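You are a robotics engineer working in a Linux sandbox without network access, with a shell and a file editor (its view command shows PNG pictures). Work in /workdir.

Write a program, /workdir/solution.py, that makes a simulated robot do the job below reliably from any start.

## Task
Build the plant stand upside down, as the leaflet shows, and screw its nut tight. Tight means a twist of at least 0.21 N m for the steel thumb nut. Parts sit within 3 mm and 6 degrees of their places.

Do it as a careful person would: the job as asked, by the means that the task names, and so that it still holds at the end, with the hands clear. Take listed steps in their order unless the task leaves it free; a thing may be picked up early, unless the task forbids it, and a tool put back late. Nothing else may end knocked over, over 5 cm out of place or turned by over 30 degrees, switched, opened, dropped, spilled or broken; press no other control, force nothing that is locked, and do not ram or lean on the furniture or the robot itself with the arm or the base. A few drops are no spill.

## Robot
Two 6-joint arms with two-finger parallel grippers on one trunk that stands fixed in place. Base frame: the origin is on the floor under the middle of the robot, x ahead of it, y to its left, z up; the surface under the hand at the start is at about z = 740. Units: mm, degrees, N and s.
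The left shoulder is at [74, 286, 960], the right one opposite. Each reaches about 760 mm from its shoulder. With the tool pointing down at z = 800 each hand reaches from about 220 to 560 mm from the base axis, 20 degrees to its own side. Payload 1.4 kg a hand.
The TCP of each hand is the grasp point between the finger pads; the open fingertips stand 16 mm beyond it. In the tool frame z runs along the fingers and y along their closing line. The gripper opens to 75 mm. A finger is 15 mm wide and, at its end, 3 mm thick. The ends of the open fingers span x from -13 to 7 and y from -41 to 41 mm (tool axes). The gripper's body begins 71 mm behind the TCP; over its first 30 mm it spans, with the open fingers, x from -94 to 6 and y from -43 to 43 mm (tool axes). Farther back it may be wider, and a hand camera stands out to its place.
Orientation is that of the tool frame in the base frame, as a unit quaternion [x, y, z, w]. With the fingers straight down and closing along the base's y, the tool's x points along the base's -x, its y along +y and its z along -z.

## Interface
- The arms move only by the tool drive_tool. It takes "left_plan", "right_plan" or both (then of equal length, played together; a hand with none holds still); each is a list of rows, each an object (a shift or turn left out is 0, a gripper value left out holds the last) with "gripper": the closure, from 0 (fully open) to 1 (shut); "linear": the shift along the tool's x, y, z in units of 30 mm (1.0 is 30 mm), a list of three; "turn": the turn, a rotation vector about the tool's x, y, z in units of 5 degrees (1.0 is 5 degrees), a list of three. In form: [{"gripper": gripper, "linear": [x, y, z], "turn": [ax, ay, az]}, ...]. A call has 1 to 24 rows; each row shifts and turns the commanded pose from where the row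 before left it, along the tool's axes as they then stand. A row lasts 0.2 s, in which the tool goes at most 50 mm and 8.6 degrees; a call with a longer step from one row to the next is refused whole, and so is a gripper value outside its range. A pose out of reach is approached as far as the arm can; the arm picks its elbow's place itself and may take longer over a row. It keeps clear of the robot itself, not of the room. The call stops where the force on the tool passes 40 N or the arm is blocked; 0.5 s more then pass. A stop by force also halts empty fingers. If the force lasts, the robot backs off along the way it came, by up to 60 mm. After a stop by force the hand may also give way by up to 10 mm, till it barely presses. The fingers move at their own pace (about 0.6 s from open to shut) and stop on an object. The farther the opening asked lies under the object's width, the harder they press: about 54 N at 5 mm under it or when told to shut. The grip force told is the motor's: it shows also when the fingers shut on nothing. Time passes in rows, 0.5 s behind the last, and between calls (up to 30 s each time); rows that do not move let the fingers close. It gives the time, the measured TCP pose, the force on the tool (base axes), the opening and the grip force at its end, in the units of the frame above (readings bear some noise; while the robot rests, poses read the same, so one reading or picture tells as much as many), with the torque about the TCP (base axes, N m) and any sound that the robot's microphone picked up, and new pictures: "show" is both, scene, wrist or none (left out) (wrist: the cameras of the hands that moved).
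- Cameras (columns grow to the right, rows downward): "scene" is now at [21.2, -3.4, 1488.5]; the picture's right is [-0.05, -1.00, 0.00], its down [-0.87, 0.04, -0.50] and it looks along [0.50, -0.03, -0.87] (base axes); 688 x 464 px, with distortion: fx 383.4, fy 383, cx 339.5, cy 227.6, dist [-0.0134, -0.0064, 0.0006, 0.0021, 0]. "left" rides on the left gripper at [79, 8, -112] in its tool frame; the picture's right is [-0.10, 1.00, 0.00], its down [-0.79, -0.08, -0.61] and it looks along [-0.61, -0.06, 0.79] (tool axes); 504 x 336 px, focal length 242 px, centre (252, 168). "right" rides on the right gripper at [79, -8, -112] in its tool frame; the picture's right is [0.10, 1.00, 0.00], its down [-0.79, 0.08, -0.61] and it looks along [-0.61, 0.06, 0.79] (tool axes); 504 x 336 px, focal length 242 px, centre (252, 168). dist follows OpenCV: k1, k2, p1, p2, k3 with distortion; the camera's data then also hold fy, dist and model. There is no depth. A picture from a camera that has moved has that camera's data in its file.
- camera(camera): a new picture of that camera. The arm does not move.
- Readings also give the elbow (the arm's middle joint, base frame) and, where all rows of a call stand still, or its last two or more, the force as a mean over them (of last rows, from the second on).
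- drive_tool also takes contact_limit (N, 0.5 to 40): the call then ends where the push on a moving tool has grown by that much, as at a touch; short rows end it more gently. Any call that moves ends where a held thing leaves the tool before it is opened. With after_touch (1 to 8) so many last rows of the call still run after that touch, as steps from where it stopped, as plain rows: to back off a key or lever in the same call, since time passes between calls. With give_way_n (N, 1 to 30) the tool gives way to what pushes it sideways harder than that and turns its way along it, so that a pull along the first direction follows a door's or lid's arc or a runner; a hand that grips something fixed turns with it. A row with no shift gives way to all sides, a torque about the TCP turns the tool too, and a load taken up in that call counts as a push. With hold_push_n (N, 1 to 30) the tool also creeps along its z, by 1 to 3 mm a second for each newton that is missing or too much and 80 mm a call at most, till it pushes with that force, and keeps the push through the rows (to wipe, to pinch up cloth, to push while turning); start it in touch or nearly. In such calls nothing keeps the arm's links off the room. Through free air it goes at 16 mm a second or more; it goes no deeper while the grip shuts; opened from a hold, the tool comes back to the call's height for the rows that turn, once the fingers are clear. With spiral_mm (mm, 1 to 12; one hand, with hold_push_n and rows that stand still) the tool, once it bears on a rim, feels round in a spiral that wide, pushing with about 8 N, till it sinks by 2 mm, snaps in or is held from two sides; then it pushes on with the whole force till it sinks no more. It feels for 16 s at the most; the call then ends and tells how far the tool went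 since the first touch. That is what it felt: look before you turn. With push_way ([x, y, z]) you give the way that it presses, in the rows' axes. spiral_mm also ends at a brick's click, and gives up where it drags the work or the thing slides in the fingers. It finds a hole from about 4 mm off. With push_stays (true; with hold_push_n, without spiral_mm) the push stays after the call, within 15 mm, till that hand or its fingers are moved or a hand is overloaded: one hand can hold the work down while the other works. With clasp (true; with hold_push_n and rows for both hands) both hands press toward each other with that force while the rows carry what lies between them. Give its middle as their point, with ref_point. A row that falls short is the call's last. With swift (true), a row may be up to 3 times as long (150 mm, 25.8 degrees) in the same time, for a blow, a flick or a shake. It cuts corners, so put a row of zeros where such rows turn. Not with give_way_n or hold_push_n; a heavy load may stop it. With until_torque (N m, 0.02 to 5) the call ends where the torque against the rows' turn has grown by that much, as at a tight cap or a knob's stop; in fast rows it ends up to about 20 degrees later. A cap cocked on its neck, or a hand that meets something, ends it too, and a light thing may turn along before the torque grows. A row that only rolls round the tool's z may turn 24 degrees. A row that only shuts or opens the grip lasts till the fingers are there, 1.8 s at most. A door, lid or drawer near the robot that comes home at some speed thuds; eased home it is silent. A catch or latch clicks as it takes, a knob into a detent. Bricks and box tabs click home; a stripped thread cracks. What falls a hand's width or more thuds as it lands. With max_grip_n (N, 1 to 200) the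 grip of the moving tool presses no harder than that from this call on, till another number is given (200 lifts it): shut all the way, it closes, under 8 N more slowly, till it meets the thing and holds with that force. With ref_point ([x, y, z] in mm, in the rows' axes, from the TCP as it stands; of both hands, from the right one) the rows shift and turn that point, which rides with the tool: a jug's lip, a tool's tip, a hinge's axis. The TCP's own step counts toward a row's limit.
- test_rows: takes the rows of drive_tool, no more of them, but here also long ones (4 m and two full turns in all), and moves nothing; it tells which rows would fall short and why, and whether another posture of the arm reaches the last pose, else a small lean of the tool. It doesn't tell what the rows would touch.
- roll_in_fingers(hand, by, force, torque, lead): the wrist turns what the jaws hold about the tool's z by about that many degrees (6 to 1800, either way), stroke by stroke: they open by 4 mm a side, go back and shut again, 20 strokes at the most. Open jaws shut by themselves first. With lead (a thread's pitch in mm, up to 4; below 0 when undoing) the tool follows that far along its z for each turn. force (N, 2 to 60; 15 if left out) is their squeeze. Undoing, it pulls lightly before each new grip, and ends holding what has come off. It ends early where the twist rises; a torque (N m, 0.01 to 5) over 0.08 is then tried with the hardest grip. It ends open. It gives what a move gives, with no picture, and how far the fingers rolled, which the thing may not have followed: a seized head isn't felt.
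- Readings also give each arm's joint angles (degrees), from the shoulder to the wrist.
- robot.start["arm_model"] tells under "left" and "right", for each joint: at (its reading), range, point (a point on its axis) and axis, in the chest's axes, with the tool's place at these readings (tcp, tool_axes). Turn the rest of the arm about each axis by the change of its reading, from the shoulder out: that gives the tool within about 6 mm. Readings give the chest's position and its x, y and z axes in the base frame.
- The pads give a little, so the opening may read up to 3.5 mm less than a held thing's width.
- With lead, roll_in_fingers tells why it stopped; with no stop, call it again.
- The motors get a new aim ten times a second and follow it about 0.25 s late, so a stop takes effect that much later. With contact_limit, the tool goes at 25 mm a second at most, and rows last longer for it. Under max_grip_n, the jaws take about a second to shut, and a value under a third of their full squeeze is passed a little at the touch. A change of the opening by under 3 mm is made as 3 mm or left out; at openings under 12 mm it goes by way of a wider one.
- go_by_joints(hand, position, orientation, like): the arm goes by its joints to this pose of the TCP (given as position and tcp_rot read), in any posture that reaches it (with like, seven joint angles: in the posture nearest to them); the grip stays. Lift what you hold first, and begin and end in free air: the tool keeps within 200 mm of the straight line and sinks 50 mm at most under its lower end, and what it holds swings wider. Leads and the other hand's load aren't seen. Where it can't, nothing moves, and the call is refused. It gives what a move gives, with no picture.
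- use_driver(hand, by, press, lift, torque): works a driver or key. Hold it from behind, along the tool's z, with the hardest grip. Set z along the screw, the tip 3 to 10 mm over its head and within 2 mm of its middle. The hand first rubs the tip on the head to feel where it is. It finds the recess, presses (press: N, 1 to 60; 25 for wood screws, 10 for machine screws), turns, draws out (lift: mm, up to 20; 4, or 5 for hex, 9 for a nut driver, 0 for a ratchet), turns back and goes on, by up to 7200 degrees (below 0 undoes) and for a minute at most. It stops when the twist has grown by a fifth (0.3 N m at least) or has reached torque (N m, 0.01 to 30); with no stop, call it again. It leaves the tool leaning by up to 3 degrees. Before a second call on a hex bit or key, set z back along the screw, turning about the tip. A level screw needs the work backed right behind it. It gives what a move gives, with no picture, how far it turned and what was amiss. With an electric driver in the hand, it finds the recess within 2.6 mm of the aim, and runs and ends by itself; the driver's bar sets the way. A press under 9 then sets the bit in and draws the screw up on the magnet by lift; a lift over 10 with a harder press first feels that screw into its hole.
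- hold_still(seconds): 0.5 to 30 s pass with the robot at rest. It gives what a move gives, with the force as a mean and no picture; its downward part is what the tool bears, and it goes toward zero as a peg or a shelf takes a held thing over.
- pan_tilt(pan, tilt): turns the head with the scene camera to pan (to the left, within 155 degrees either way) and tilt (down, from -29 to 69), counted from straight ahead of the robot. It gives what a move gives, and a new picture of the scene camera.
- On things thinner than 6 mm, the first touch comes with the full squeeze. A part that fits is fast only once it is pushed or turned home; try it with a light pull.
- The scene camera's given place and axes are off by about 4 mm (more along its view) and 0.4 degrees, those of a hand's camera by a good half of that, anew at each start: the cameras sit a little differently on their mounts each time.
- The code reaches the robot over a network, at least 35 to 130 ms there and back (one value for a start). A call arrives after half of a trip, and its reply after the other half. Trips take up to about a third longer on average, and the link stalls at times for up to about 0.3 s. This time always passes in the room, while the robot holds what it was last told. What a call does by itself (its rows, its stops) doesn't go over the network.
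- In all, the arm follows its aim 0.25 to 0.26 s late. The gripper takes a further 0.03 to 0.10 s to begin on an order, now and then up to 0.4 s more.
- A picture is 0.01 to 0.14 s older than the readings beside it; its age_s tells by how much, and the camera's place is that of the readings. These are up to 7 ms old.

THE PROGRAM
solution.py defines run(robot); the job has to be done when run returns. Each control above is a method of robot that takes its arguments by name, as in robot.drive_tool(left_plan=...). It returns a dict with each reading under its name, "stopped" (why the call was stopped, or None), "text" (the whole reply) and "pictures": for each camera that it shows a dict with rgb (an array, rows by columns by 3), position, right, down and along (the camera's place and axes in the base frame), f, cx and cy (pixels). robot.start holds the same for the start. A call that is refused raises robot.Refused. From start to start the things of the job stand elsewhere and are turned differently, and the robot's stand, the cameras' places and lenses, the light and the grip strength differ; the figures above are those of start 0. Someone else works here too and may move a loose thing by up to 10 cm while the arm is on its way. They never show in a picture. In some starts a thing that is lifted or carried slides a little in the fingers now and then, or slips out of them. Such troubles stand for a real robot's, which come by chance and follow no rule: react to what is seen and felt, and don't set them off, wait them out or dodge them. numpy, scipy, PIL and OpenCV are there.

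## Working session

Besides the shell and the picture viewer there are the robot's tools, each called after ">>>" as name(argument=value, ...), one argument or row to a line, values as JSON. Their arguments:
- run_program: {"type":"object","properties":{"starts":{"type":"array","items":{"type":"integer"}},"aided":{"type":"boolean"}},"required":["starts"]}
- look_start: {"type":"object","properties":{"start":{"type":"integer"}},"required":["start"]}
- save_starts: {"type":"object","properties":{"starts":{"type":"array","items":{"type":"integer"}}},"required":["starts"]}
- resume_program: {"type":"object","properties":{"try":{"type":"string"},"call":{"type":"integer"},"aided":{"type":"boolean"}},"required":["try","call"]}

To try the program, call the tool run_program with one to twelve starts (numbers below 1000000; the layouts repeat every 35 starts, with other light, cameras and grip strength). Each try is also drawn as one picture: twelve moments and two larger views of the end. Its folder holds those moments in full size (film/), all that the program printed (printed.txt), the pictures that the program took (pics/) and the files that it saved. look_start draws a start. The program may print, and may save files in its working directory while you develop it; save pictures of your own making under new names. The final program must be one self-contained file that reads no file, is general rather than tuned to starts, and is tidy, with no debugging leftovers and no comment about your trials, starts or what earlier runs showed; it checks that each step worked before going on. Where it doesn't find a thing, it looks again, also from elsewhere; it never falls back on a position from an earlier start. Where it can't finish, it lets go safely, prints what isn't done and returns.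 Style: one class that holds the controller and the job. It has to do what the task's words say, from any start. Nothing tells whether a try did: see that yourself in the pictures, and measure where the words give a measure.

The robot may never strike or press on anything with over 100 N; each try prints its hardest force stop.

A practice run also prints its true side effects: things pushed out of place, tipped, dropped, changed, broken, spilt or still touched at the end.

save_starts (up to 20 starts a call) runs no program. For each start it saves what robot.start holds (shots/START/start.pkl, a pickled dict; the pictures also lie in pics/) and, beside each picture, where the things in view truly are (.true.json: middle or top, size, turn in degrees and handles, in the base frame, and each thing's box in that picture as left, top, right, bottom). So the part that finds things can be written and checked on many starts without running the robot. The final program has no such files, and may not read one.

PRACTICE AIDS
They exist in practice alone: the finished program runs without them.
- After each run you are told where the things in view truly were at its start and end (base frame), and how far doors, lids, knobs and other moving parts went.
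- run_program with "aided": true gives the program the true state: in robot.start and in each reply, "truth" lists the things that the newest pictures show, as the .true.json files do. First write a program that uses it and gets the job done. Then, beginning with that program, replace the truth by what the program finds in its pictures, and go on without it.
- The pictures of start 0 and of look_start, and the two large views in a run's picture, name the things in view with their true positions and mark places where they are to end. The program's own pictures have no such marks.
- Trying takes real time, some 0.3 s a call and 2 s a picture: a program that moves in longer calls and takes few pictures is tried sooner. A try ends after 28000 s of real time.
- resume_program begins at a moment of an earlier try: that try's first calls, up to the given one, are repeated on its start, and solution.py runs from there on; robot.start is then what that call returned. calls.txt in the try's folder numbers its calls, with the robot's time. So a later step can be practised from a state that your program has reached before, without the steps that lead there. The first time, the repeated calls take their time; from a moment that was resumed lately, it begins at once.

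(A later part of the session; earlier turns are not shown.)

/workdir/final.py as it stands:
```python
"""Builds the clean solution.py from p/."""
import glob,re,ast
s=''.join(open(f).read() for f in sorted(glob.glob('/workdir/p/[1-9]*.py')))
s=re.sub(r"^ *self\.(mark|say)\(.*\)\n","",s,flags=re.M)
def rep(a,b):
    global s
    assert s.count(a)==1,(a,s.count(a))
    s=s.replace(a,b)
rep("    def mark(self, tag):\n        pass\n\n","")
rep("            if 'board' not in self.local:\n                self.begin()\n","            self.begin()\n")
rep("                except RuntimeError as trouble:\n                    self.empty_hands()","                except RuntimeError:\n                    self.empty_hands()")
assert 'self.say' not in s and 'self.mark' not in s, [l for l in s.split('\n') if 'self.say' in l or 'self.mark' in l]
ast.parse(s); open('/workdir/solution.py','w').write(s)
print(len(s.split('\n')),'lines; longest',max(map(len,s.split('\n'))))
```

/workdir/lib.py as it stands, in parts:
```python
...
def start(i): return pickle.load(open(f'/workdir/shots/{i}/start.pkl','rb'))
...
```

```bash
cd /workdir && ls runs | tail -8 && for d in runs/045_*; do echo "== $d"; grep -n "BELIEF\|locate top\|STOPPED\|PUT OFF\|slipped" $d/log.txt | cut -c1-90; grep "stroke" $d/log.txt | tail -1 | cut -c1-200; done
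```

```text
044_start319
044_start320
045_start317
045_start321
045_start322
045_start323
045_start324
045_start325
== runs/045_start317
19:[20 49s] locate top True
28:[26 65s] locate top True
144:[230 318s] locate top True
177:[289 395s] locate top True
277:[459 584s] BELIEF SHIFTED 2.956175151043991
284:[472 615s] locate top True
[650 903s] stroke [-0.04, -0.01, -0.05, -0.02, 0.04, 0.12, 0.15, 0.24, 0.24, 0.29, 0.34, 0.44] push 8.0 idle 0.06
== runs/045_start321
90:[114 217s] locate top True
109:[146 263s] locate top True
177:[270 416s] locate top True
265:[393 601s] BELIEF SHIFTED 4.78160968318246
272:[406 636s] locate top True
[649 954s] stroke [0.4, 0.41, 0.38] push 8.0 idle 0.05
== runs/045_start322
25:[26 72s] locate top True
137:[229 328s] locate top True
169:[287 404s] locate top True
276:[468 624s] BELIEF SHIFTED 0.8923414088747015
283:[481 661s] locate top True
[690 988s] stroke [0.32, 0.36, 0.36] push 8.0 idle 0.06
== runs/045_start323
83:[115 176s] locate top True
140:[222 307s] locate top True
186:[302 398s] locate top True
270:[442 558s] BELIEF SHIFTED 3.3817224686430474
277:[454 591s] locate top True
[655 901s] stroke [0.43, 0.33, 0.35] push 8.0 idle 0.06
== runs/045_start324
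21:[21 54s] locate top True
149:[252 370s] locate top True
198:[341 489s] locate top True
283:[491 684s] BELIEF SHIFTED 3.783915387583845
290:[503 713s] locate top True
[860 1067s] stroke [0.4, 0.38, 0.32] push 8.0 idle 0.05
== runs/045_start325
82:[114 180s] locate top True
139:[222 322s] locate top True
206:[320 467s] locate top True
311:[507 693s] BELIEF SHIFTED 4.061844978460947
318:[521 731s] locate top True
[715 1052s] stroke [-0.01, 0.03, 0.01, 0.0, 0.02, 0.09, 0.11, 0.23, 0.24, 0.26, 0.45, 0.35] push 8.0 idle 0.05
```

```bash
cd /workdir && rm -rf p_045 && cp -r p p_045 && python final.py && python chk.py; wc -l solution.py; awk 'length>120' solution.py | wc -l; grep -n "self.say\|self.mark\|open(\|pickle\|truth\|import " solution.py; grep -n "^class \|^def run" solution.py; sed -n 1,30p solution.py; tail -45 solution.py
```

```text
2585 lines; longest 120
unused def __init__
['StandBuilder']
2584 solution.py
0
7:import heapq
8:import re
10:import cv2
11:import numpy as np
12:from scipy.spatial.transform import Rotation
925:class StandBuilder:
2583:def run(robot):
"""Builds the plant stand upside down and screws its nut tight.

The parts are found by colour and measured by fitting their outlines to the edges in the pictures.
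One Kalman filter holds the parts' places together with the errors of the arms and the cameras.
Poses are 4 x 4 matrices in mm. Angles are degrees, except in twists (shift, then rotation vector).
"""
import heapq
import re

import cv2
import numpy as np
from scipy.spatial.transform import Rotation


# ---------------------------------------------------------------- poses

def unit(v):
    v = np.asarray(v, float)
    return v / (np.linalg.norm(v, axis=-1, keepdims=True) + 1e-12)


def identity(shape=()):
    return np.broadcast_to(np.eye(4), shape + (4, 4)).copy()


def shift(x=0.0, y=0.0, z=0.0):
    T = identity(np.broadcast(x, y, z).shape)
    T[..., 0, 3], T[..., 1, 3], T[..., 2, 3] = x, y, z
    return T

        needed = self.arm_room(hand, np.r_[tools[::4], tools[-1:], backed_off(tools[middle:middle + 1], 30)])
        self.make_room(hand, tools[::4])
        self.grip(hand, 48)
        if not self.reach(hand, backed_off(tools[middle], 25)):
            return None
        self.grip(OTHER[hand], FULL_OPENING)
        watching = self.go_and_see(OTHER[hand], apply(self.pose('nut'), [(0, 0, 0), (0, 0, -7)]), [200, 240, 280, 330],
                                   [5, 15, 25, 35], lambda sights: 3 * np.abs(sights[:, 2] + 0.2), needed)
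        cameras = [hand, OTHER[hand]][:1 + watching]
        self.follow_stand(cameras)
        if self.stand_lost():
            return None
        self.line(hand, self.on_nut(bearings[middle], lean), mm=6)
        idle, reached, tight = [0.1], 0.0, False
        for _ in range(45):
            tools = self.on_nut(bearings, lean)
            self.follow(hand, tools[np.argmin(angle_of(inv(tools) @ self.goal(hand)))::-1])
            self.follow_stand(cameras)
            if self.stand_lost():
                break
            tools = self.on_nut(bearings, lean)
            self.settle(hand, tools[0], 1.2)
            if abs(self.grip(hand, 0) - 28.6) < 2:
                reached = self.stroke(hand, tools, idle)
            self.drive(hand, [self.joints[hand]], free=False)
            self.grip(hand, 44)
            tight = reached >= TWIST and self.height('nut', NUT_HOME) < 3
            if tight:
                break
        self.line(hand, backed_off(self.goal(hand), 20), mm=6)
        return reached if tight else None

    def tighten(self):
        """Screws the nut tight, wherever the stand has got to."""
        for _ in range(3):
            if self.stand_lost():
                self.require('top')
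            reached = self.screw()
            if reached:
                print(f'The stand is built, and its nut took a twist of {reached:.2f} N m.')
                return
        raise RuntimeError('the nut does not come tight')

def run(robot):
    StandBuilder(robot).build()
```

```bash
cd /workdir && sed -i '1i\\' p/90_run.py && python final.py && tail -7 solution.py && cp solution.py clean_045.py && md5sum solution.py
```

```text
2586 lines; longest 120
                print(f'The stand is built, and its nut took a twist of {reached:.2f} N m.')
                return
        raise RuntimeError('the nut does not come tight')


def run(robot):
    StandBuilder(robot).build()
17f0e69e7f38648e88cd58f784805eca  solution.py
```

>>> run_program(
  starts=[326,327,328,329,330,331,332,333,334,335,336,337],
)

```text
start 326: the program ran to its end; ended at 899 s after 669 calls; force stops 0; side effects: none; picture: runs/046_start326/film.png
truly, at the start (base frame, mm): round stand top middle [478.0, -74.0, 839.0], turned -89.0 degrees; maple cleat middle [300.0, 53.0, 761.0], turned 83.0 degrees; turned pillar middle [403.0, 374.0, 764.0], turned -179.0 degrees; curved walnut leg middle [465.0, -244.0, 810.0], turned 1.0 degrees; curved walnut leg middle [466.0, -300.0, 810.0], turned 1.0 degrees; curved walnut leg middle [467.0, -356.0, 810.0], turned 1.0 degrees; curved walnut leg middle [468.0, -412.0, 810.0], turned 1.0 degrees; brass leg plate middle [484.0, 114.0, 758.0], turned 43.0 degrees; steel thumb nut middle [428.0, 252.0, 760.0], turned 60.0 degrees; pillar holder middle [513.0, 217.0, 763.0], turned -89.0 degrees; plant stand board middle [438.0, -75.0, 746.0], turned -89.0 degrees; leg holder middle [442.0, -329.0, 768.0], turned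 -89.0 degrees
truly, at the end (base frame, mm): round stand top middle [357.0, -13.0, 839.0], turned 51.0 degrees; maple cleat middle [357.0, -14.0, 777.0], turned -129.0 degrees; turned pillar middle [357.0, -14.0, 833.0], turned -131.0 degrees; curved walnut leg middle [308.0, 29.0, 904.0], turned 139.0 degrees; curved walnut leg middle [315.0, -62.0, 904.0], turned -131.0 degrees; curved walnut leg middle [400.0, 35.0, 904.0], turned 49.0 degrees; curved walnut leg middle [406.0, -56.0, 904.0], turned -41.0 degrees; brass leg plate middle [357.0, -13.0, 903.0], turned 14.0 degrees; steel thumb nut middle [357.0, -13.0, 917.0], turned -10.0 degrees; leg holder middle [442.0, -329.0, 768.0], turned -89.0 degrees; pillar holder middle [513.0, 217.0, 763.0], turned -89.0 degrees
The stand is built, and its nut took a twist of 0.40 N m.

start 327: the program ran to its end; ended at 909 s after 624 calls; force stops 0; side effects: none; picture: runs/046_start327/film.png
truly, at the start (base frame, mm): round stand top middle [525.0, 30.0, 839.0], turned -90.0 degrees; maple cleat middle [359.0, 234.0, 761.0], turned -1.0 degrees; turned pillar middle [585.0, 199.0, 775.0], turned 87.0 degrees; curved walnut leg middle [509.0, -140.0, 810.0], turned 0.0 degrees; curved walnut leg middle [509.0, -196.0, 810.0], turned 0.0 degrees; curved walnut leg middle [509.0, -252.0, 810.0], turned 0.0 degrees; curved walnut leg middle [509.0, -308.0, 810.0], turned 0.0 degrees; brass leg plate middle [630.0, 193.0, 758.0], turned 65.0 degrees; steel thumb nut middle [502.0, 418.0, 760.0], turned 40.0 degrees; plant stand board middle [485.0, 30.0, 746.0], turned -90.0 degrees; leg holder middle [484.0, -224.0, 768.0], turned -90.0 degrees; pillar holder middle [565.0, 320.0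, 763.0], turned -90.0 degrees
truly, at the end (base frame, mm): round stand top middle [379.0, -7.0, 839.0], turned 49.0 degrees; maple cleat middle [379.0, -7.0, 777.0], turned -132.0 degrees; turned pillar middle [379.0, -7.0, 833.0], turned -44.0 degrees; curved walnut leg middle [332.0, 38.0, 904.0], turned 136.0 degrees; curved walnut leg middle [334.0, -54.0, 904.0], turned -134.0 degrees; curved walnut leg middle [424.0, 40.0, 904.0], turned 46.0 degrees; curved walnut leg middle [425.0, -52.0, 904.0], turned -44.0 degrees; brass leg plate middle [379.0, -7.0, 903.0], turned -32.0 degrees; steel thumb nut middle [379.0, -7.0, 917.0], turned -98.0 degrees; leg holder middle [484.0, -224.0, 768.0], turned -90.0 degrees; pillar holder middle [565.0, 320.0, 763.0], turned -90.0 degrees
The stand is built, and its nut took a twist of 0.37 N m.

start 328: the program ran to its end; ended at 929 s after 708 calls; force stops 0; side effects: none; picture: runs/046_start328/film.png
truly, at the start (base frame, mm): round stand top middle [528.0, -14.0, 839.0], turned -90.0 degrees; maple cleat middle [329.0, 152.0, 761.0], turned -82.0 degrees; turned pillar middle [529.0, 342.0, 815.0], turned -54.0 degrees; curved walnut leg middle [513.0, -184.0, 810.0], turned 0.0 degrees; curved walnut leg middle [513.0, -240.0, 810.0], turned 0.0 degrees; curved walnut leg middle [513.0, -296.0, 810.0], turned 0.0 degrees; curved walnut leg middle [513.0, -352.0, 810.0], turned 0.0 degrees; brass leg plate middle [601.0, 126.0, 758.0], turned -114.0 degrees; steel thumb nut middle [417.0, 383.0, 760.0], turned -77.0 degrees; leg holder middle [488.0, -268.0, 768.0], turned -90.0 degrees; plant stand board middle [488.0, -14.0, 746.0], turned -90.0 degrees; pillar holder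 middle [568.0, 276.0, 763.0], turned -90.0 degrees
truly, at the end (base frame, mm): round stand top middle [383.0, -33.0, 839.0], turned 102.0 degrees; maple cleat middle [383.0, -33.0, 777.0], turned 102.0 degrees; turned pillar middle [383.0, -33.0, 833.0], turned 100.0 degrees; curved walnut leg middle [395.0, -96.0, 904.0], turned -80.0 degrees; curved walnut leg middle [320.0, -44.0, 904.0], turned -170.0 degrees; curved walnut leg middle [447.0, -21.0, 904.0], turned 10.0 degrees; curved walnut leg middle [371.0, 31.0, 904.0], turned 100.0 degrees; brass leg plate middle [383.0, -33.0, 903.0], turned 170.0 degrees; steel thumb nut middle [383.0, -33.0, 917.0], turned 167.0 degrees; leg holder middle [488.0, -268.0, 768.0], turned -90.0 degrees
The stand is built, and its nut took a twist of 0.43 N m.

start 329: the program ran to its end; ended at 814 s after 576 calls; force stops 0; side effects: none; picture: runs/046_start329/film.png
truly, at the start (base frame, mm): round stand top middle [343.0, -124.0, 839.0], turned 104.0 degrees; maple cleat middle [371.0, 101.0, 761.0], turned 136.0 degrees; turned pillar middle [459.0, 377.0, 763.0], turned -96.0 degrees; curved walnut leg middle [453.0, -276.0, 810.0], turned 0.0 degrees; curved walnut leg middle [453.0, -332.0, 810.0], turned 0.0 degrees; curved walnut leg middle [453.0, -388.0, 810.0], turned 0.0 degrees; curved walnut leg middle [453.0, -444.0, 810.0], turned 0.0 degrees; brass leg plate middle [504.0, -115.0, 758.0], turned -10.0 degrees; steel thumb nut middle [302.0, 282.0, 760.0], turned -157.0 degrees; leg holder middle [428.0, -360.0, 768.0], turned -90.0 degrees; plant stand board middle [429.0, -106.0, 746.0], turned -90.0 degrees; pillar holder middle [509.0, 184.0, 763.0], turned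 -90.0 degrees
truly, at the end (base frame, mm): round stand top middle [366.0, -8.0, 839.0], turned -131.0 degrees; maple cleat middle [366.0, -9.0, 777.0], turned -130.0 degrees; turned pillar middle [366.0, -9.0, 833.0], turned -132.0 degrees; curved walnut leg middle [323.0, -57.0, 904.0], turned -132.0 degrees; curved walnut leg middle [318.0, 34.0, 904.0], turned 138.0 degrees; curved walnut leg middle [409.0, 39.0, 904.0], turned 48.0 degrees; curved walnut leg middle [414.0, -52.0, 904.0], turned -42.0 degrees; brass leg plate middle [366.0, -9.0, 903.0], turned -156.0 degrees; steel thumb nut middle [366.0, -8.0, 917.0], turned -8.0 degrees; leg holder middle [428.0, -360.0, 768.0], turned -90.0 degrees
The stand is built, and its nut took a twist of 0.35 N m.

start 330: the program ran to its end; ended at 1337 s after 868 calls; force stops 0; side effects: none; picture: runs/046_start330/film.png
truly, at the start (base frame, mm): round stand top middle [427.0, 59.0, 839.0], turned -90.0 degrees; maple cleat middle [250.0, 271.0, 761.0], turned -104.0 degrees; turned pillar middle [472.0, 452.0, 815.0], turned -59.0 degrees; curved walnut leg middle [413.0, -111.0, 810.0], turned 0.0 degrees; curved walnut leg middle [413.0, -167.0, 810.0], turned 0.0 degrees; curved walnut leg middle [414.0, -223.0, 810.0], turned 0.0 degrees; curved walnut leg middle [414.0, -279.0, 810.0], turned 0.0 degrees; brass leg plate middle [456.0, 230.0, 758.0], turned -90.0 degrees; steel thumb nut middle [336.0, 437.0, 760.0], turned -95.0 degrees; pillar holder middle [465.0, 350.0, 763.0], turned -90.0 degrees; plant stand board middle [387.0, 59.0, 746.0], turned -90.0 degrees; leg holder middle [388.0, -195.0, 768.0], turned -90.0 degrees; plant stand leaflet middle [681.0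, 156.0, 873.0], turned -95.0 degrees
truly, at the end (base frame, mm): round stand top middle [295.0, 25.0, 839.0], turned 115.0 degrees; maple cleat middle [295.0, 25.0, 777.0], turned 115.0 degrees; turned pillar middle [295.0, 25.0, 833.0], turned 113.0 degrees; curved walnut leg middle [236.0, 0.0, 904.0], turned -157.0 degrees; curved walnut leg middle [321.0, -34.0, 904.0], turned -67.0 degrees; curved walnut leg middle [354.0, 51.0, 904.0], turned 23.0 degrees; curved walnut leg middle [269.0, 85.0, 904.0], turned 113.0 degrees; brass leg plate middle [294.0, 25.0, 903.0], turned -6.0 degrees; steel thumb nut middle [295.0, 25.0, 917.0], turned 18.0 degrees; pillar holder middle [465.0, 350.0, 763.0], turned -90.0 degrees; leg holder middle [388.0, -194.0, 768.0], turned -90.0 degrees
The stand is built, and its nut took a twist of 0.40 N m.

start 331: the program ran to its end; ended at 962 s after 637 calls; force stops 0; side effects: none; picture: runs/046_start331/film.png
truly, at the start (base frame, mm): round stand top middle [346.0, 9.0, 839.0], turned -66.0 degrees; maple cleat middle [280.0, 302.0, 761.0], turned -92.0 degrees; turned pillar middle [448.0, 349.0, 815.0], turned 87.0 degrees; curved walnut leg middle [453.0, -170.0, 810.0], turned -1.0 degrees; curved walnut leg middle [452.0, -226.0, 810.0], turned -1.0 degrees; curved walnut leg middle [451.0, -282.0, 810.0], turned -1.0 degrees; curved walnut leg middle [451.0, -338.0, 810.0], turned -1.0 degrees; brass leg plate middle [543.0, -77.0, 758.0], turned 18.0 degrees; steel thumb nut middle [360.0, 379.0, 760.0], turned 30.0 degrees; pillar holder middle [515.0, 289.0, 763.0], turned -91.0 degrees; plant stand board middle [431.0, 1.0, 746.0], turned -91.0 degrees; leg holder middle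 [427.0, -253.0, 768.0], turned -91.0 degrees
truly, at the end (base frame, mm): round stand top middle [358.0, 14.0, 839.0], turned 97.0 degrees; maple cleat middle [359.0, 14.0, 777.0], turned -83.0 degrees; turned pillar middle [359.0, 14.0, 833.0], turned -174.0 degrees; curved walnut leg middle [365.0, -50.0, 904.0], turned -84.0 degrees; curved walnut leg middle [294.0, 8.0, 904.0], turned -174.0 degrees; curved walnut leg middle [423.0, 20.0, 904.0], turned 6.0 degrees; curved walnut leg middle [352.0, 78.0, 904.0], turned 96.0 degrees; brass leg plate middle [358.0, 14.0, 903.0], turned -60.0 degrees; steel thumb nut middle [358.0, 14.0, 918.0], turned -46.0 degrees; leg holder middle [427.0, -253.0, 768.0], turned -91.0 degrees; pillar holder middle [515.0, 290.0, 763.0], turned -91.0 degrees
The plate has slipped out of the fingers.
The stand is built, and its nut took a twist of 0.35 N m.

start 332: the program ran to its end; ended at 977 s after 839 calls; force stops 0; side effects: none; picture: runs/046_start332/film.png
truly, at the start (base frame, mm): round stand top middle [525.0, 40.0, 839.0], turned -87.0 degrees; maple cleat middle [361.0, 205.0, 761.0], turned 122.0 degrees; curved walnut leg middle [517.0, -130.0, 810.0], turned 3.0 degrees; curved walnut leg middle [519.0, -186.0, 810.0], turned 3.0 degrees; curved walnut leg middle [522.0, -242.0, 810.0], turned 3.0 degrees; curved walnut leg middle [524.0, -298.0, 810.0], turned 3.0 degrees; brass leg plate middle [582.0, 204.0, 758.0], turned -92.0 degrees; steel thumb nut middle [368.0, 402.0, 760.0], turned -29.0 degrees; pillar holder middle [552.0, 332.0, 763.0], turned -87.0 degrees; plant stand board middle [485.0, 39.0, 746.0], turned -87.0 degrees; leg holder middle [496.0, -215.0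, 768.0], turned -87.0 degrees
truly, at the end (base frame, mm): round stand top middle [365.0, 4.0, 839.0], turned 84.0 degrees; maple cleat middle [365.0, 4.0, 777.0], turned -97.0 degrees; turned pillar middle [365.0, 4.0, 833.0], turned -99.0 degrees; curved walnut leg middle [301.0, 14.0, 904.0], turned 171.0 degrees; curved walnut leg middle [355.0, -60.0, 904.0], turned -99.0 degrees; curved walnut leg middle [429.0, -6.0, 904.0], turned -9.0 degrees; curved walnut leg middle [375.0, 68.0, 904.0], turned 81.0 degrees; brass leg plate middle [365.0, 4.0, 903.0], turned -151.0 degrees; steel thumb nut middle [365.0, 4.0, 917.0], turned -133.0 degrees; leg holder middle [496.0, -215.0, 768.0], turned -87.0 degrees; pillar holder middle [552.0, 332.0, 763.0], turned -87.0 degrees
The stand is built, and its nut took a twist of 0.36 N m.

start 333: the program ran to its end; ended at 917 s after 680 calls; force stops 0; side effects: none; picture: runs/046_start333/film.png
truly, at the start (base frame, mm): round stand top middle [478.0, 45.0, 839.0], turned -89.0 degrees; maple cleat middle [301.0, 223.0, 761.0], turned -3.0 degrees; turned pillar middle [438.0, 403.0, 815.0], turned 157.0 degrees; curved walnut leg middle [467.0, -126.0, 810.0], turned 1.0 degrees; curved walnut leg middle [468.0, -182.0, 810.0], turned 1.0 degrees; curved walnut leg middle [470.0, -238.0, 810.0], turned 1.0 degrees; curved walnut leg middle [471.0, -294.0, 810.0], turned 1.0 degrees; brass leg plate middle [583.0, 179.0, 758.0], turned -89.0 degrees; steel thumb nut middle [310.0, 355.0, 760.0], turned 82.0 degrees; leg holder middle [444.0, -210.0, 768.0], turned -89.0 degrees; plant stand board middle [438.0, 44.0, 746.0], turned -89.0 degrees; pillar holder middle [511.0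, 336.0, 763.0], turned -89.0 degrees
truly, at the end (base frame, mm): round stand top middle [345.0, 19.0, 839.0], turned 88.0 degrees; maple cleat middle [346.0, 19.0, 777.0], turned -91.0 degrees; turned pillar middle [346.0, 19.0, 833.0], turned -93.0 degrees; curved walnut leg middle [343.0, -46.0, 904.0], turned -93.0 degrees; curved walnut leg middle [281.0, 22.0, 904.0], turned 177.0 degrees; curved walnut leg middle [410.0, 16.0, 904.0], turned -3.0 degrees; curved walnut leg middle [349.0, 83.0, 904.0], turned 87.0 degrees; brass leg plate middle [346.0, 19.0, 903.0], turned 176.0 degrees; steel thumb nut middle [345.0, 19.0, 917.0], turned -130.0 degrees; pillar holder middle [511.0, 336.0, 763.0], turned -89.0 degrees; leg holder middle [444.0, -210.0, 768.0], turned -89.0 degrees
The stand is built, and its nut took a twist of 0.37 N m.

start 334: the program ran to its end; ended at 899 s after 643 calls; force stops 0; side effects: none; picture: runs/046_start334/film.png
truly, at the start (base frame, mm): round stand top middle [526.0, 23.0, 839.0], turned -89.0 degrees; maple cleat middle [326.0, 75.0, 761.0], turned -95.0 degrees; turned pillar middle [432.0, 355.0, 775.0], turned -74.0 degrees; curved walnut leg middle [513.0, -147.0, 810.0], turned 1.0 degrees; curved walnut leg middle [514.0, -203.0, 810.0], turned 1.0 degrees; curved walnut leg middle [515.0, -259.0, 810.0], turned 1.0 degrees; curved walnut leg middle [516.0, -315.0, 810.0], turned 1.0 degrees; brass leg plate middle [547.0, 179.0, 758.0], turned -23.0 degrees; steel thumb nut middle [439.0, 313.0, 760.0], turned 153.0 degrees; plant stand board middle [486.0, 22.0, 746.0], turned -89.0 degrees; leg holder middle [489.0, -232.0, 768.0], turned -89.0 degrees; pillar holder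 middle [561.0, 313.0, 763.0], turned -89.0 degrees
truly, at the end (base frame, mm): round stand top middle [382.0, -7.0, 839.0], turned 72.0 degrees; maple cleat middle [382.0, -7.0, 777.0], turned 71.0 degrees; turned pillar middle [382.0, -7.0, 833.0], turned 159.0 degrees; curved walnut leg middle [359.0, -67.0, 904.0], turned -111.0 degrees; curved walnut leg middle [322.0, 16.0, 904.0], turned 159.0 degrees; curved walnut leg middle [443.0, -30.0, 904.0], turned -21.0 degrees; curved walnut leg middle [405.0, 54.0, 904.0], turned 69.0 degrees; brass leg plate middle [381.0, -7.0, 903.0], turned -93.0 degrees; steel thumb nut middle [382.0, -7.0, 917.0], turned -66.0 degrees; leg holder middle [489.0, -232.0, 768.0], turned -89.0 degrees; pillar holder middle [561.0, 314.0, 763.0], turned -89.0 degrees
The stand is built, and its nut took a twist of 0.38 N m.

start 335: the program ran to its end; ended at 998 s after 668 calls; force stops 0; side effects: none; picture: runs/046_start335/film.png
truly, at the start (base frame, mm): round stand top middle [429.0, -37.0, 839.0], turned -89.0 degrees; maple cleat middle [258.0, 11.0, 761.0], turned -115.0 degrees; turned pillar middle [332.0, 197.0, 775.0], turned 96.0 degrees; curved walnut leg middle [415.0, -207.0, 810.0], turned 1.0 degrees; curved walnut leg middle [415.0, -263.0, 810.0], turned 1.0 degrees; curved walnut leg middle [416.0, -319.0, 810.0], turned 1.0 degrees; curved walnut leg middle [417.0, -375.0, 810.0], turned 1.0 degrees; brass leg plate middle [522.0, 136.0, 758.0], turned 34.0 degrees; steel thumb nut middle [486.0, 331.0, 760.0], turned 20.0 degrees; plant stand board middle [389.0, -37.0, 746.0], turned -89.0 degrees; leg holder middle [391.0, -291.0, 768.0], turned -89.0 degrees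; pillar holder middle [465.0, 254.0, 763.0], turned -89.0 degrees; plant stand leaflet middle [677.0, -42.0, 873.0], turned -90.0 degrees
truly, at the end (base frame, mm): round stand top middle [337.0, 14.0, 839.0], turned 85.0 degrees; maple cleat middle [337.0, 15.0, 777.0], turned 85.0 degrees; turned pillar middle [337.0, 15.0, 833.0], turned -7.0 degrees; curved walnut leg middle [273.0, 22.0, 904.0], turned 173.0 degrees; curved walnut leg middle [330.0, -50.0, 904.0], turned -97.0 degrees; curved walnut leg middle [401.0, 7.0, 904.0], turned -7.0 degrees; curved walnut leg middle [344.0, 79.0, 904.0], turned 83.0 degrees; brass leg plate middle [337.0, 14.0, 903.0], turned 163.0 degrees; steel thumb nut middle [337.0, 14.0, 917.0], turned 120.0 degrees; leg holder middle [391.0, -291.0, 768.0], turned -89.0 degrees; pillar holder middle [465.0, 254.0, 763.0], turned -89.0 degrees
The stand is built, and its nut took a twist of 0.37 N m.

start 336: the program ran to its end; ended at 836 s after 605 calls; force stops 0; side effects: none; picture: runs/046_start336/film.png
truly, at the start (base frame, mm): round stand top middle [305.0, -43.0, 839.0], turned -131.0 degrees; maple cleat middle [301.0, 178.0, 761.0], turned -117.0 degrees; turned pillar middle [481.0, 336.0, 815.0], turned 29.0 degrees; curved walnut leg middle [427.0, -217.0, 810.0], turned 0.0 degrees; curved walnut leg middle [427.0, -273.0, 810.0], turned 0.0 degrees; curved walnut leg middle [427.0, -329.0, 810.0], turned 0.0 degrees; curved walnut leg middle [427.0, -385.0, 810.0], turned 0.0 degrees; brass leg plate middle [511.0, 128.0, 758.0], turned 134.0 degrees; steel thumb nut middle [389.0, 211.0, 760.0], turned 154.0 degrees; plant stand board middle [403.0, -47.0, 746.0],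 turned -90.0 degrees; pillar holder middle [483.0, 243.0, 763.0], turned -90.0 degrees; leg holder middle [402.0, -301.0, 768.0], turned -90.0 degrees
truly, at the end (base frame, mm): round stand top middle [311.0, -37.0, 839.0], turned -65.0 degrees; maple cleat middle [311.0, -38.0, 777.0], turned 115.0 degrees; turned pillar middle [311.0, -38.0, 833.0], turned 23.0 degrees; curved walnut leg middle [370.0, -13.0, 904.0], turned 23.0 degrees; curved walnut leg middle [286.0, 22.0, 904.0], turned 113.0 degrees; curved walnut leg middle [251.0, -62.0, 904.0], turned -157.0 degrees; curved walnut leg middle [336.0, -97.0, 904.0], turned -67.0 degrees; brass leg plate middle [311.0, -37.0, 903.0], turned 77.0 degrees; steel thumb nut middle [311.0, -37.0, 917.0], turned 80.0 degrees; leg holder middle [402.0, -301.0, 768.0], turned -90.0 degrees; pillar holder middle [483.0, 243.0, 763.0], turned -90.0 degrees
The stand is built, and its nut took a twist of 0.36 N m.

start 337: the program ran to its end; ended at 909 s after 628 calls; force stops 0; side effects: none; picture: runs/046_start337/film.png
truly, at the start (base frame, mm): round stand top middle [525.0, 30.0, 839.0], turned -90.0 degrees; maple cleat middle [374.0, 86.0, 761.0], turned -76.0 degrees; turned pillar middle [542.0, 382.0, 815.0], turned -108.0 degrees; curved walnut leg middle [509.0, -140.0, 810.0], turned 0.0 degrees; curved walnut leg middle [509.0, -196.0, 810.0], turned 0.0 degrees; curved walnut leg middle [509.0, -252.0, 810.0], turned 0.0 degrees; curved walnut leg middle [509.0, -308.0, 810.0], turned 0.0 degrees; brass leg plate middle [614.0, 190.0, 758.0], turned 129.0 degrees; steel thumb nut middle [432.0, 443.0, 752.0], turned 108.0 degrees; pillar holder middle [565.0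, 320.0, 763.0], turned -90.0 degrees; plant stand board middle [485.0, 30.0, 746.0], turned -90.0 degrees; leg holder middle [484.0, -224.0, 768.0], turned -90.0 degrees
truly, at the end (base frame, mm): round stand top middle [376.0, -5.0, 839.0], turned 116.0 degrees; maple cleat middle [376.0, -5.0, 777.0], turned 115.0 degrees; turned pillar middle [376.0, -6.0, 833.0], turned 24.0 degrees; curved walnut leg middle [402.0, -64.0, 904.0], turned -66.0 degrees; curved walnut leg middle [317.0, -32.0, 904.0], turned -156.0 degrees; curved walnut leg middle [434.0, 21.0, 904.0], turned 24.0 degrees; curved walnut leg middle [349.0, 53.0, 904.0], turned 114.0 degrees; brass leg plate middle [376.0, -6.0, 903.0], turned 76.0 degrees; steel thumb nut middle [376.0, -5.0, 917.0], turned 173.0 degrees; leg holder middle [484.0, -224.0, 768.0], turned -90.0 degrees
The nut has slipped out of the fingers.
The stand is built, and its nut took a twist of 0.38 N m.
```

View /workdir/runs/046_start331/film.png

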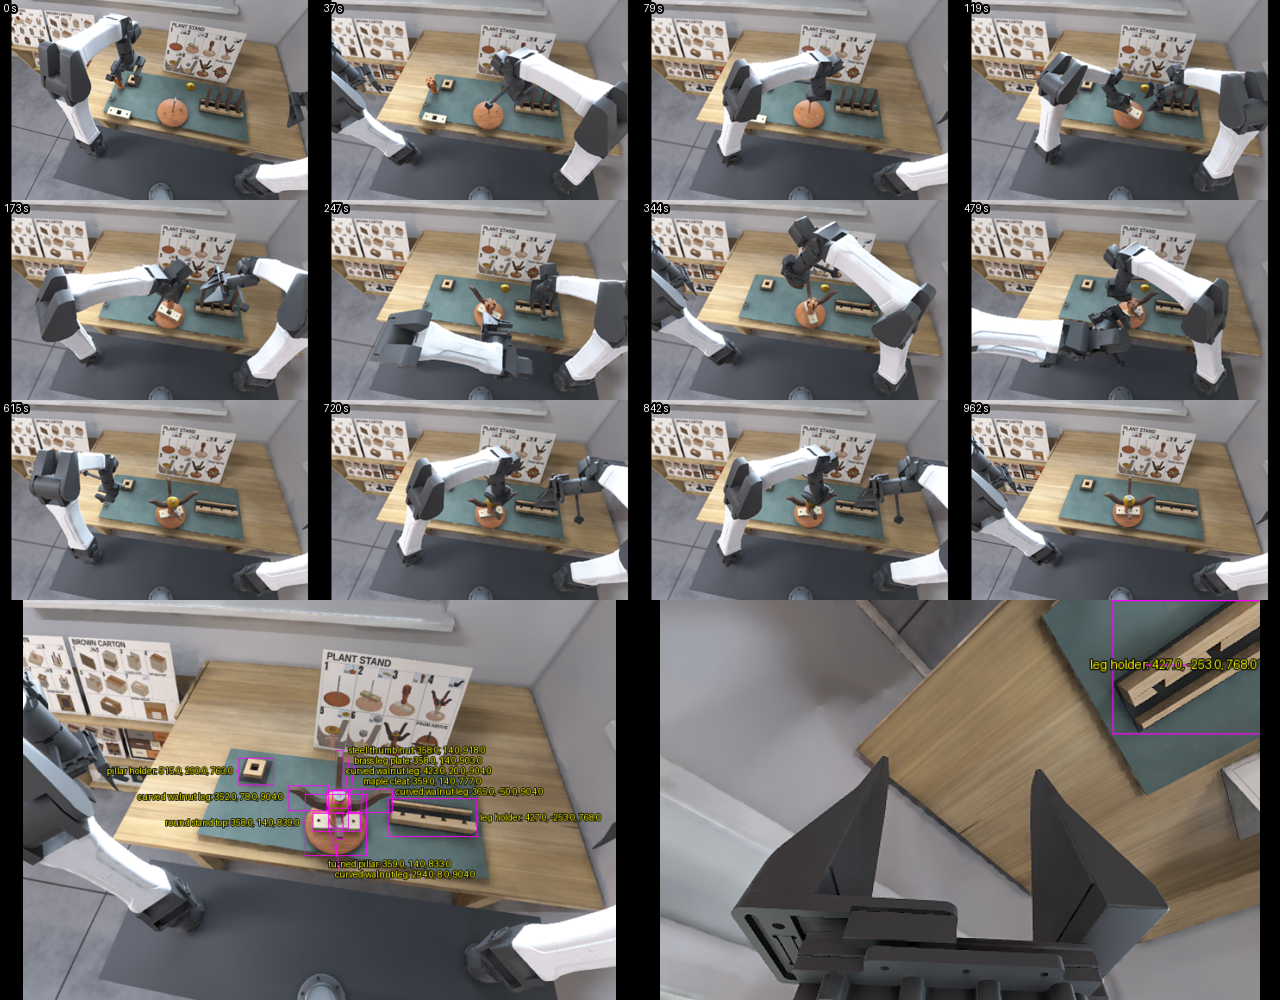

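```bash
cd /workdir; ls runs/046_start331 runs/046_start331/film; tail -32 runs/046_start331/calls.txt | cut -c1-220; ls runs/046_start331/pics | tail -6; grep -n "NUT_HOME =" -A2 p/*.py
```

```text
runs/046_start331:
calls.txt
film
film.png
pics
printed.txt
solution.py

runs/046_start331/film:
00_0s.png
01_37s.png
02_79s.png
03_119s.png
04_173s.png
05_247s.png
06_344s.png
07_479s.png
08_615s.png
09_720s.png
10_842s.png
11_962s.png
606 912.9 s drive_tool
607 914.3 s drive_tool
608 915.9 s drive_tool
609 917.3 s drive_tool
610 918.7 s drive_tool
611 920.1 s drive_tool
612 921.6 s drive_tool
613 923.0 s drive_tool
614 924.4 s drive_tool
615 925.8 s drive_tool
616 927.2 s drive_tool
617 928.6 s drive_tool
618 929.8 s drive_tool
619 930.6 s drive_tool
620 932.9 s drive_tool
621 937.7 s drive_tool
622 937.8 s camera
623 938.7 s camera
624 939.6 s drive_tool
625 940.4 s drive_tool
626 941.8 s drive_tool
627 943.4 s drive_tool
628 944.8 s drive_tool
629 946.0 s drive_tool
630 947.2 s drive_tool
631 948.4 s drive_tool
632 949.5 s drive_tool
633 950.3 s drive_tool
634 951.7 s drive_tool
635 953.1 s drive_tool
636 958.0 s drive_tool
637 962.1 s drive_tool
655_right.json
655_right.png
675_left.json
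675_left.png
676_right.json
676_right.png
p/37_grasps.py:77:NUT_HOME = shift(z=156.9)  # The nut's seat is where its thread begins; from there it is screwed down to here.
p/37_grasps.py-78-TWIST = 0.34  # N m: what the nut is tightened to, with room for the reading's error
p/37_grasps.py-79-
```

View /workdir/runs/046_start330/film.png

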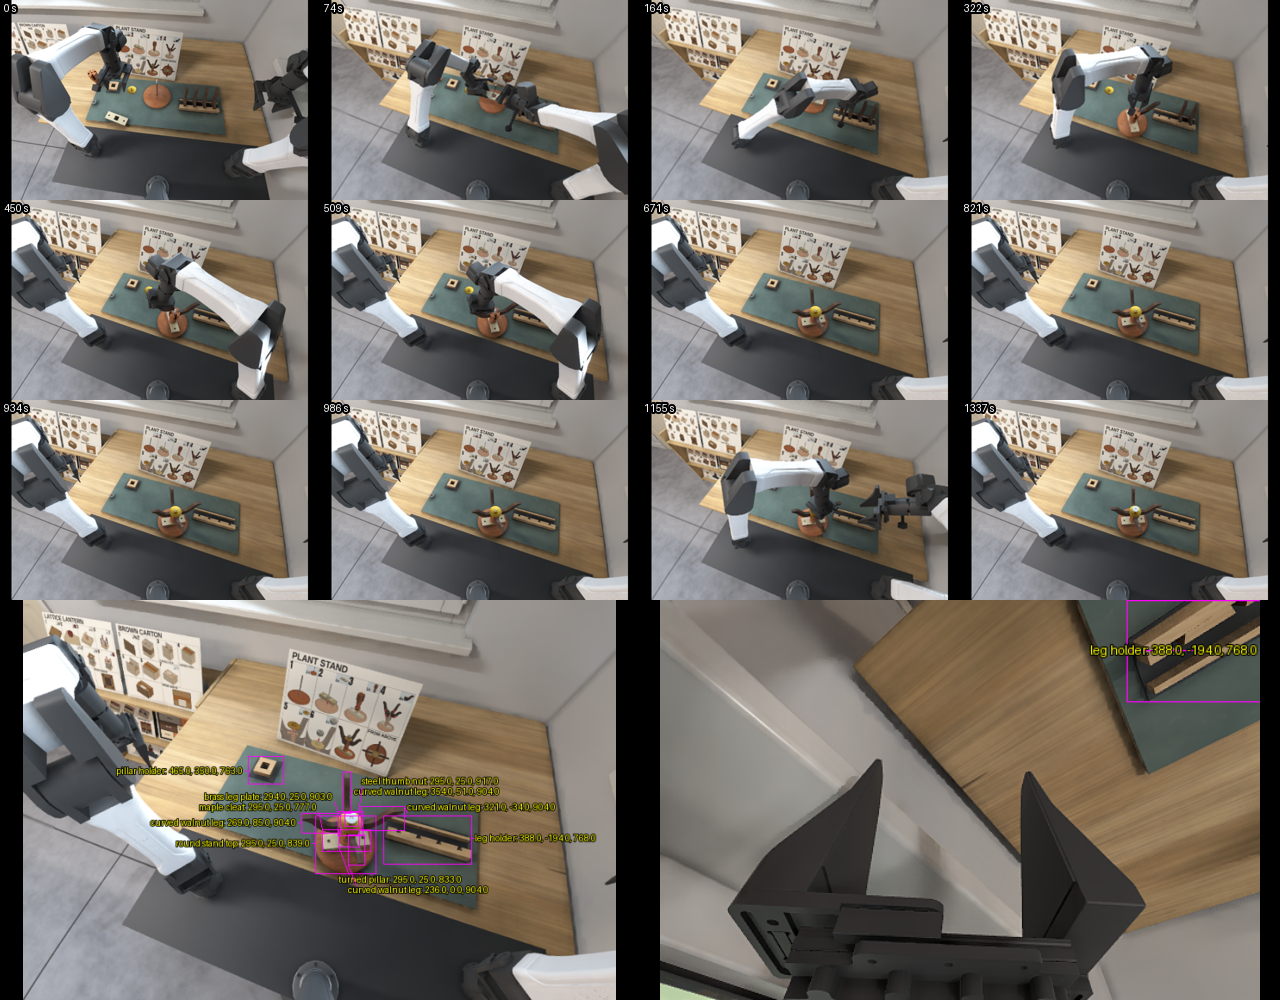

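```bash
cd /workdir && awk '$2>600 && $2<1060' runs/046_start330/calls.txt | awk '{printf "%s:%s:%s ", $1,int($2),substr($4,1,1)} END{print ""}' | fold -w 200; ls runs/046_start330/pics/*.png | sed 's/.*\///; s/.png//' | tr '\n' ' ' | fold -w 200; echo; cat runs/046_start331/pics/675_left.json | tr -d ' \n' | cut -c1-500; echo; grep -n "def follow" -A26 p/60_moving.py; grep -n "def drive" -A40 p/60_moving.py
```

```text
418:600:d 419:602:d 420:604:d 421:604:d 422:606:d 423:607:d 424:607:c 425:608:c 426:613:d 427:615:d 428:618:d 429:618:c 430:620:d 431:622:d 432:622:c 433:623:d 434:623:c 435:624:d 436:626:d 437:628:d 
438:628:c 439:634:d 440:635:d 441:635:c 442:636:d 443:642:d 444:642:c 445:642:t 446:644:d 447:644:c 448:644:c 449:645:t 450:647:d 451:647:t 452:648:d 453:648:t 454:650:d 455:650:t 456:651:d 457:651:t 
458:652:d 459:652:t 460:653:d 461:654:t 462:655:d 463:655:c 464:655:c 465:660:d 466:662:d 467:667:d 468:667:c 469:671:d 470:671:c 471:676:d 472:676:c 473:680:d 474:680:c 475:684:d 476:684:c 477:689:d 
478:689:c 479:693:d 480:693:c 481:705:d 482:705:c 483:708:d 484:708:c 485:712:d 486:716:d 487:716:c 488:720:d 489:720:c 490:721:d 491:726:d 492:726:c 493:730:d 494:730:c 495:736:d 496:740:d 497:740:c 
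498:743:d 499:743:c 500:745:d 501:749:d 502:750:c 503:754:d 504:754:c 505:765:d 506:765:c 507:768:d 508:768:c 509:775:d 510:777:d 511:777:c 512:781:d 513:781:c 514:783:d 515:787:d 516:787:c 517:792:d 
518:792:c 519:796:d 520:796:c 521:801:d 522:801:c 523:805:d 524:805:c 525:809:d 526:815:d 527:816:d 528:816:c 529:821:d 530:821:c 531:822:d 532:827:d 533:827:c 534:833:d 535:835:d 536:835:c 537:839:d 
538:839:c 539:844:d 540:844:c 541:848:d 542:848:c 543:855:d 544:860:d 545:862:d 546:862:c 547:866:d 548:866:c 549:867:d 550:872:d 551:872:c 552:875:d 553:875:c 554:880:d 555:880:c 556:885:d 557:885:c 
558:888:d 559:888:c 560:894:d 561:900:d 562:901:d 563:901:c 564:905:d 565:905:c 566:908:d 567:913:d 568:913:c 569:917:d 570:917:c 571:928:d 572:929:d 573:929:c 574:933:d 575:933:c 576:938:d 577:938:c 
578:944:d 579:944:c 580:956:d 581:958:d 582:958:c 583:962:d 584:962:c 585:963:d 586:968:d 587:968:c 588:973:d 589:973:c 590:976:d 591:977:c 592:982:d 593:982:c 594:986:d 595:986:c 596:989:d 597:989:c 
598:992:d 599:992:c 600:995:d 601:995:c 602:997:d 603:1000:d 604:1000:c 605:1001:d 606:1001:c 607:1003:d 608:1003:d 609:1005:d 610:1007:d 611:1007:c 612:1013:d 613:1014:d 614:1014:c 615:1021:d 616:102
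1:c 617:1021:t 618:1023:d 619:1023:c 620:1023:c 621:1024:t 622:1026:d 623:1026:t 624:1028:d 625:1028:t 626:1030:d 627:1030:t 628:1031:d 629:1031:t 630:1032:d 631:1032:t 632:1033:d 633:1033:t 634:1035:
d 635:1035:c 636:1035:c 637:1035:t 638:1036:d 639:1037:t 640:1040:d 641:1041:d 642:1043:d 643:1043:c 644:1044:c 645:1045:d 646:1046:t 647:1048:d 648:1048:c 649:1049:c 650:1049:t 651:1051:d 652:1051:t 
653:1053:d 654:1055:d 655:1057:d 656:1059:d 
000_left 000_right 000_scene 004_scene 007_left 010_left 012_left 017_right 019_right 022_right 026_left 030_left 032_left 037_left 039_left 045_right 048_left 049_right 063_left 064_right 072_left 07
4_left 077_left 079_left 085_left 087_left 090_right 093_left 094_right 122_left 123_right 128_left 130_left 139_left 141_left 145_right 148_left 149_right 172_left 173_right 178_left 181_left 183_lef
t 195_left 199_right 201_right 205_right 210_right 217_left 220_right 221_left 232_right 234_left 254_right 255_left 261_left 266_left 268_left 279_left 283_right 285_right 290_right 295_right 297_sce
ne 299_right 300_scene 309_right 310_scene 312_right 313_scene 319_right 320_scene 326_right 327_scene 334_right 335_scene 337_right 338_scene 344_right 345_scene 351_right 352_scene 359_right 360_sce
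ne 362_right 363_scene 369_right 370_scene 376_right 377_scene 384_right 385_scene 387_right 388_scene 398_right 399_scene 403_left 406_left 408_left 420_left 423_right 425_right 433_right 438_right 4
40_scene 442_right 443_scene 449_right 450_scene 462_right 463_scene 467_left 470_left 472_left 476_left 479_left 483_right 486_left 487_right 502_left 503_right 507_left 509_scene 511_left 513_left 5
15_scene 517_left 519_left 521_left 523_left 526_left 528_scene 531_left 533_left 536_left 538_scene 541_left 543_left 545_left 547_left 550_left 552_scene 555_left 557_left 559_scene 561_left 563_lef
t 567_left 569_scene 572_left 575_left 577_scene 579_left 581_left 585_left 587_scene 590_left 592_left 594_scene 596_left 598_left 602_left 604_scene 607_left 609_left 612_left 614_scene 616_left 618
_left 621_left 623_scene 626_left 628_scene 630_left 632_left 634_scene 636_left 638_left 640_left 643_left 645_left 650_left 653_left 655_right 658_left 659_right 674_left 675_right 683_left 684_righ
t 688_left 689_right 702_left 703_right 716_left 717_right 733_left 734_right 747_left 748_right 761_left 762_right 776_left 777_right 790_left 791_right 804_left 805_right 818_left 819_right 833_left
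 834_right 847_left 848_right 861_left 862_right 876_left 877_right 899_left 900_right 
{"position":[262.0,-51.2,1021.5],"right":[-0.5042,0.8631,-0.0284],"down":[0.4981,0.3175,0.8068],"along":[0.7055,0.3926,-0.59],"f":242.2,"cx":252.0,"cy":168.0,"age_s":0.041}

81:    def follow(self, hand, poses, **limits):
82-        return self.drive(hand, self.joints_to(hand, np.asarray(poses)), **limits)
83-
84-    def line(self, hand, T, mm=12, degrees=4, **limits):
85-        """Moves the tool straight to a pose, by at most so much a row."""
86-        return self.follow(hand, between(self.goal(hand), T, mm, degrees), **limits)
87-
88-    def settle(self, hand, T, tolerance, point=(0, 0, 0), tries=4):
89-        """Nudges the tool till a point that rides with it is within a tolerance of where it is at T."""
90-        for _ in range(tries):
91-            miss = apply(T, point) - apply(self.pose(hand), point)
92-            if np.linalg.norm(miss * [1, 1, 0.6]) < tolerance and angle_of(inv(T) @ self.pose(hand)) < 0.8:
93-                return True
94-            if not self.line(hand, T):
95-                break
96-        return False
97-
98-    def grip(self, hand, opening, **limits):
99-        """Opens or shuts the fingers where the hand is. Gives the opening that they reach."""
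100-        self.closure[hand] = float(np.clip(1 - opening / FULL_OPENING, 0, 1))
101-        self.send(hand, [(self.aim[hand], self.wanted[hand], self.way[hand])] * 3, **limits)
102-        return self.opening(hand)
103-
104-    # ------------------------------------------------------------ keeping clear
105-
106-    def obstacles(self, hand, leave_out=(), other_arm=True):
107-        things = [name for name in self.local if name not in [*leave_out, *self.riders(hand)]]
10:    def drive(self, hand, path, free=True, push=0.0, **limits):
11-        """Leads an arm through joint readings, a row each, pushing down by so many N. False if it did not get there.
12-
13-        In free air, what the arm falls short by is added to later aims.
14-        """
15-        aim, before, way, steps = self.aim[hand], self.wanted[hand], self.way[hand], []
16-        for q, force in zip(path, np.broadcast_to(push, len(path))):
17-            way = np.clip(way + (q - before) / 0.15, -1, 1)
18-            led = np.clip(q + self.lead(hand, q, way, force), JOINT_RANGE[0] + 0.3, JOINT_RANGE[1] - 0.3)
19-            steps += [(part, q, way) for part in between(aim, links(hand, led)[6], 48, 8.4)]
20-            aim, before = steps[-1][0], q
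21-        if not all(self.send(hand, steps[first:first + 24], **limits) for first in range(0, len(steps), 24)):
22-            return False
23-        if free:
24-            short = self.wanted[hand] + self.way[hand] * JOINT_PLAY - self.joints[hand]
25-            self.trim[hand] = np.clip(self.trim[hand] + 0.35 * short, -1.5, 1.5)
26-        return True
27-
28-    def rows(self, hand, aims):
29-        """The plan that takes a hand's commanded pose through these poses."""
30-        steps = [twist(inv(a) @ b) for a, b in zip([self.aim[hand], *aims], aims)]
31-        return {hand + '_plan': [{'linear': list(step[:3] / 30), 'turn': list(np.degrees(step[3:]) / 5),
32-                                  'gripper': self.closure[hand]} for step in steps]}
33-
34-    def rows_in_reach(self, hand, aims):
35-        """Through how many of these poses the robot would let an arm go."""
36-        fault = re.search(r'fall short: row (\d+)', self.robot.test_rows(**self.rows(hand, aims))['text'])
37-        return int(fault[1]) - 1 if fault else len(aims)
38-
39-    def send(self, hand, steps, **limits):
40-        """Runs steps (aim, wanted joints, their way) as far as they are in reach. False if that is not all the way."""
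41-        aims, wanted, _ = zip(*steps)
42-        count = self.rows_in_reach(hand, aims) if self.crowded(hand, np.array(wanted)) else len(aims)
43-        if not count:
44-            return False
45-        self.reply = self.robot.drive_tool(**self.rows(hand, aims[:count]), **limits)
46-        travel = np.abs(np.diff([self.wanted[hand], *wanted[:count]], axis=0)).sum(0)
47-        self.aim[hand], self.wanted[hand], self.way[hand] = steps[count - 1]
48-        self.read(hand, travel)
49-        if self.reply['stopped']:
50-            self.aim[hand], self.wanted[hand] = tool_reading(self.reply, hand), self.joints[hand]
```

```bash
cd /workdir && cat > solution.py <<'EOF'
import numpy as np
def run(robot):
    def show(tag, r):
        t = {x['name']: x for x in r.get('truth', []) if isinstance(x, dict) and 'name' in x}
        print(tag, 'Tz', r['left_ft_torque'], 'F', r['left_ft_force'], 'gap', r['left_finger_gap'], 'j7', r['left_joint angles'][-1],
              [(k, v.get('middle'), v.get('turn', v.get('turned'))) for k, v in t.items() if 'nut' in k or 'top' in k])
    show('end of last stroke', robot.start)
    print(robot.start['left_tcp_rot'], robot.start['left_position'])
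    r = robot.drive_tool(left_plan=[{'gripper': 0.4}] * 5, show='both')
    show('open', r)
    print(str(r.get('truth'))[:900])
EOF
```

```text
(no output)
```

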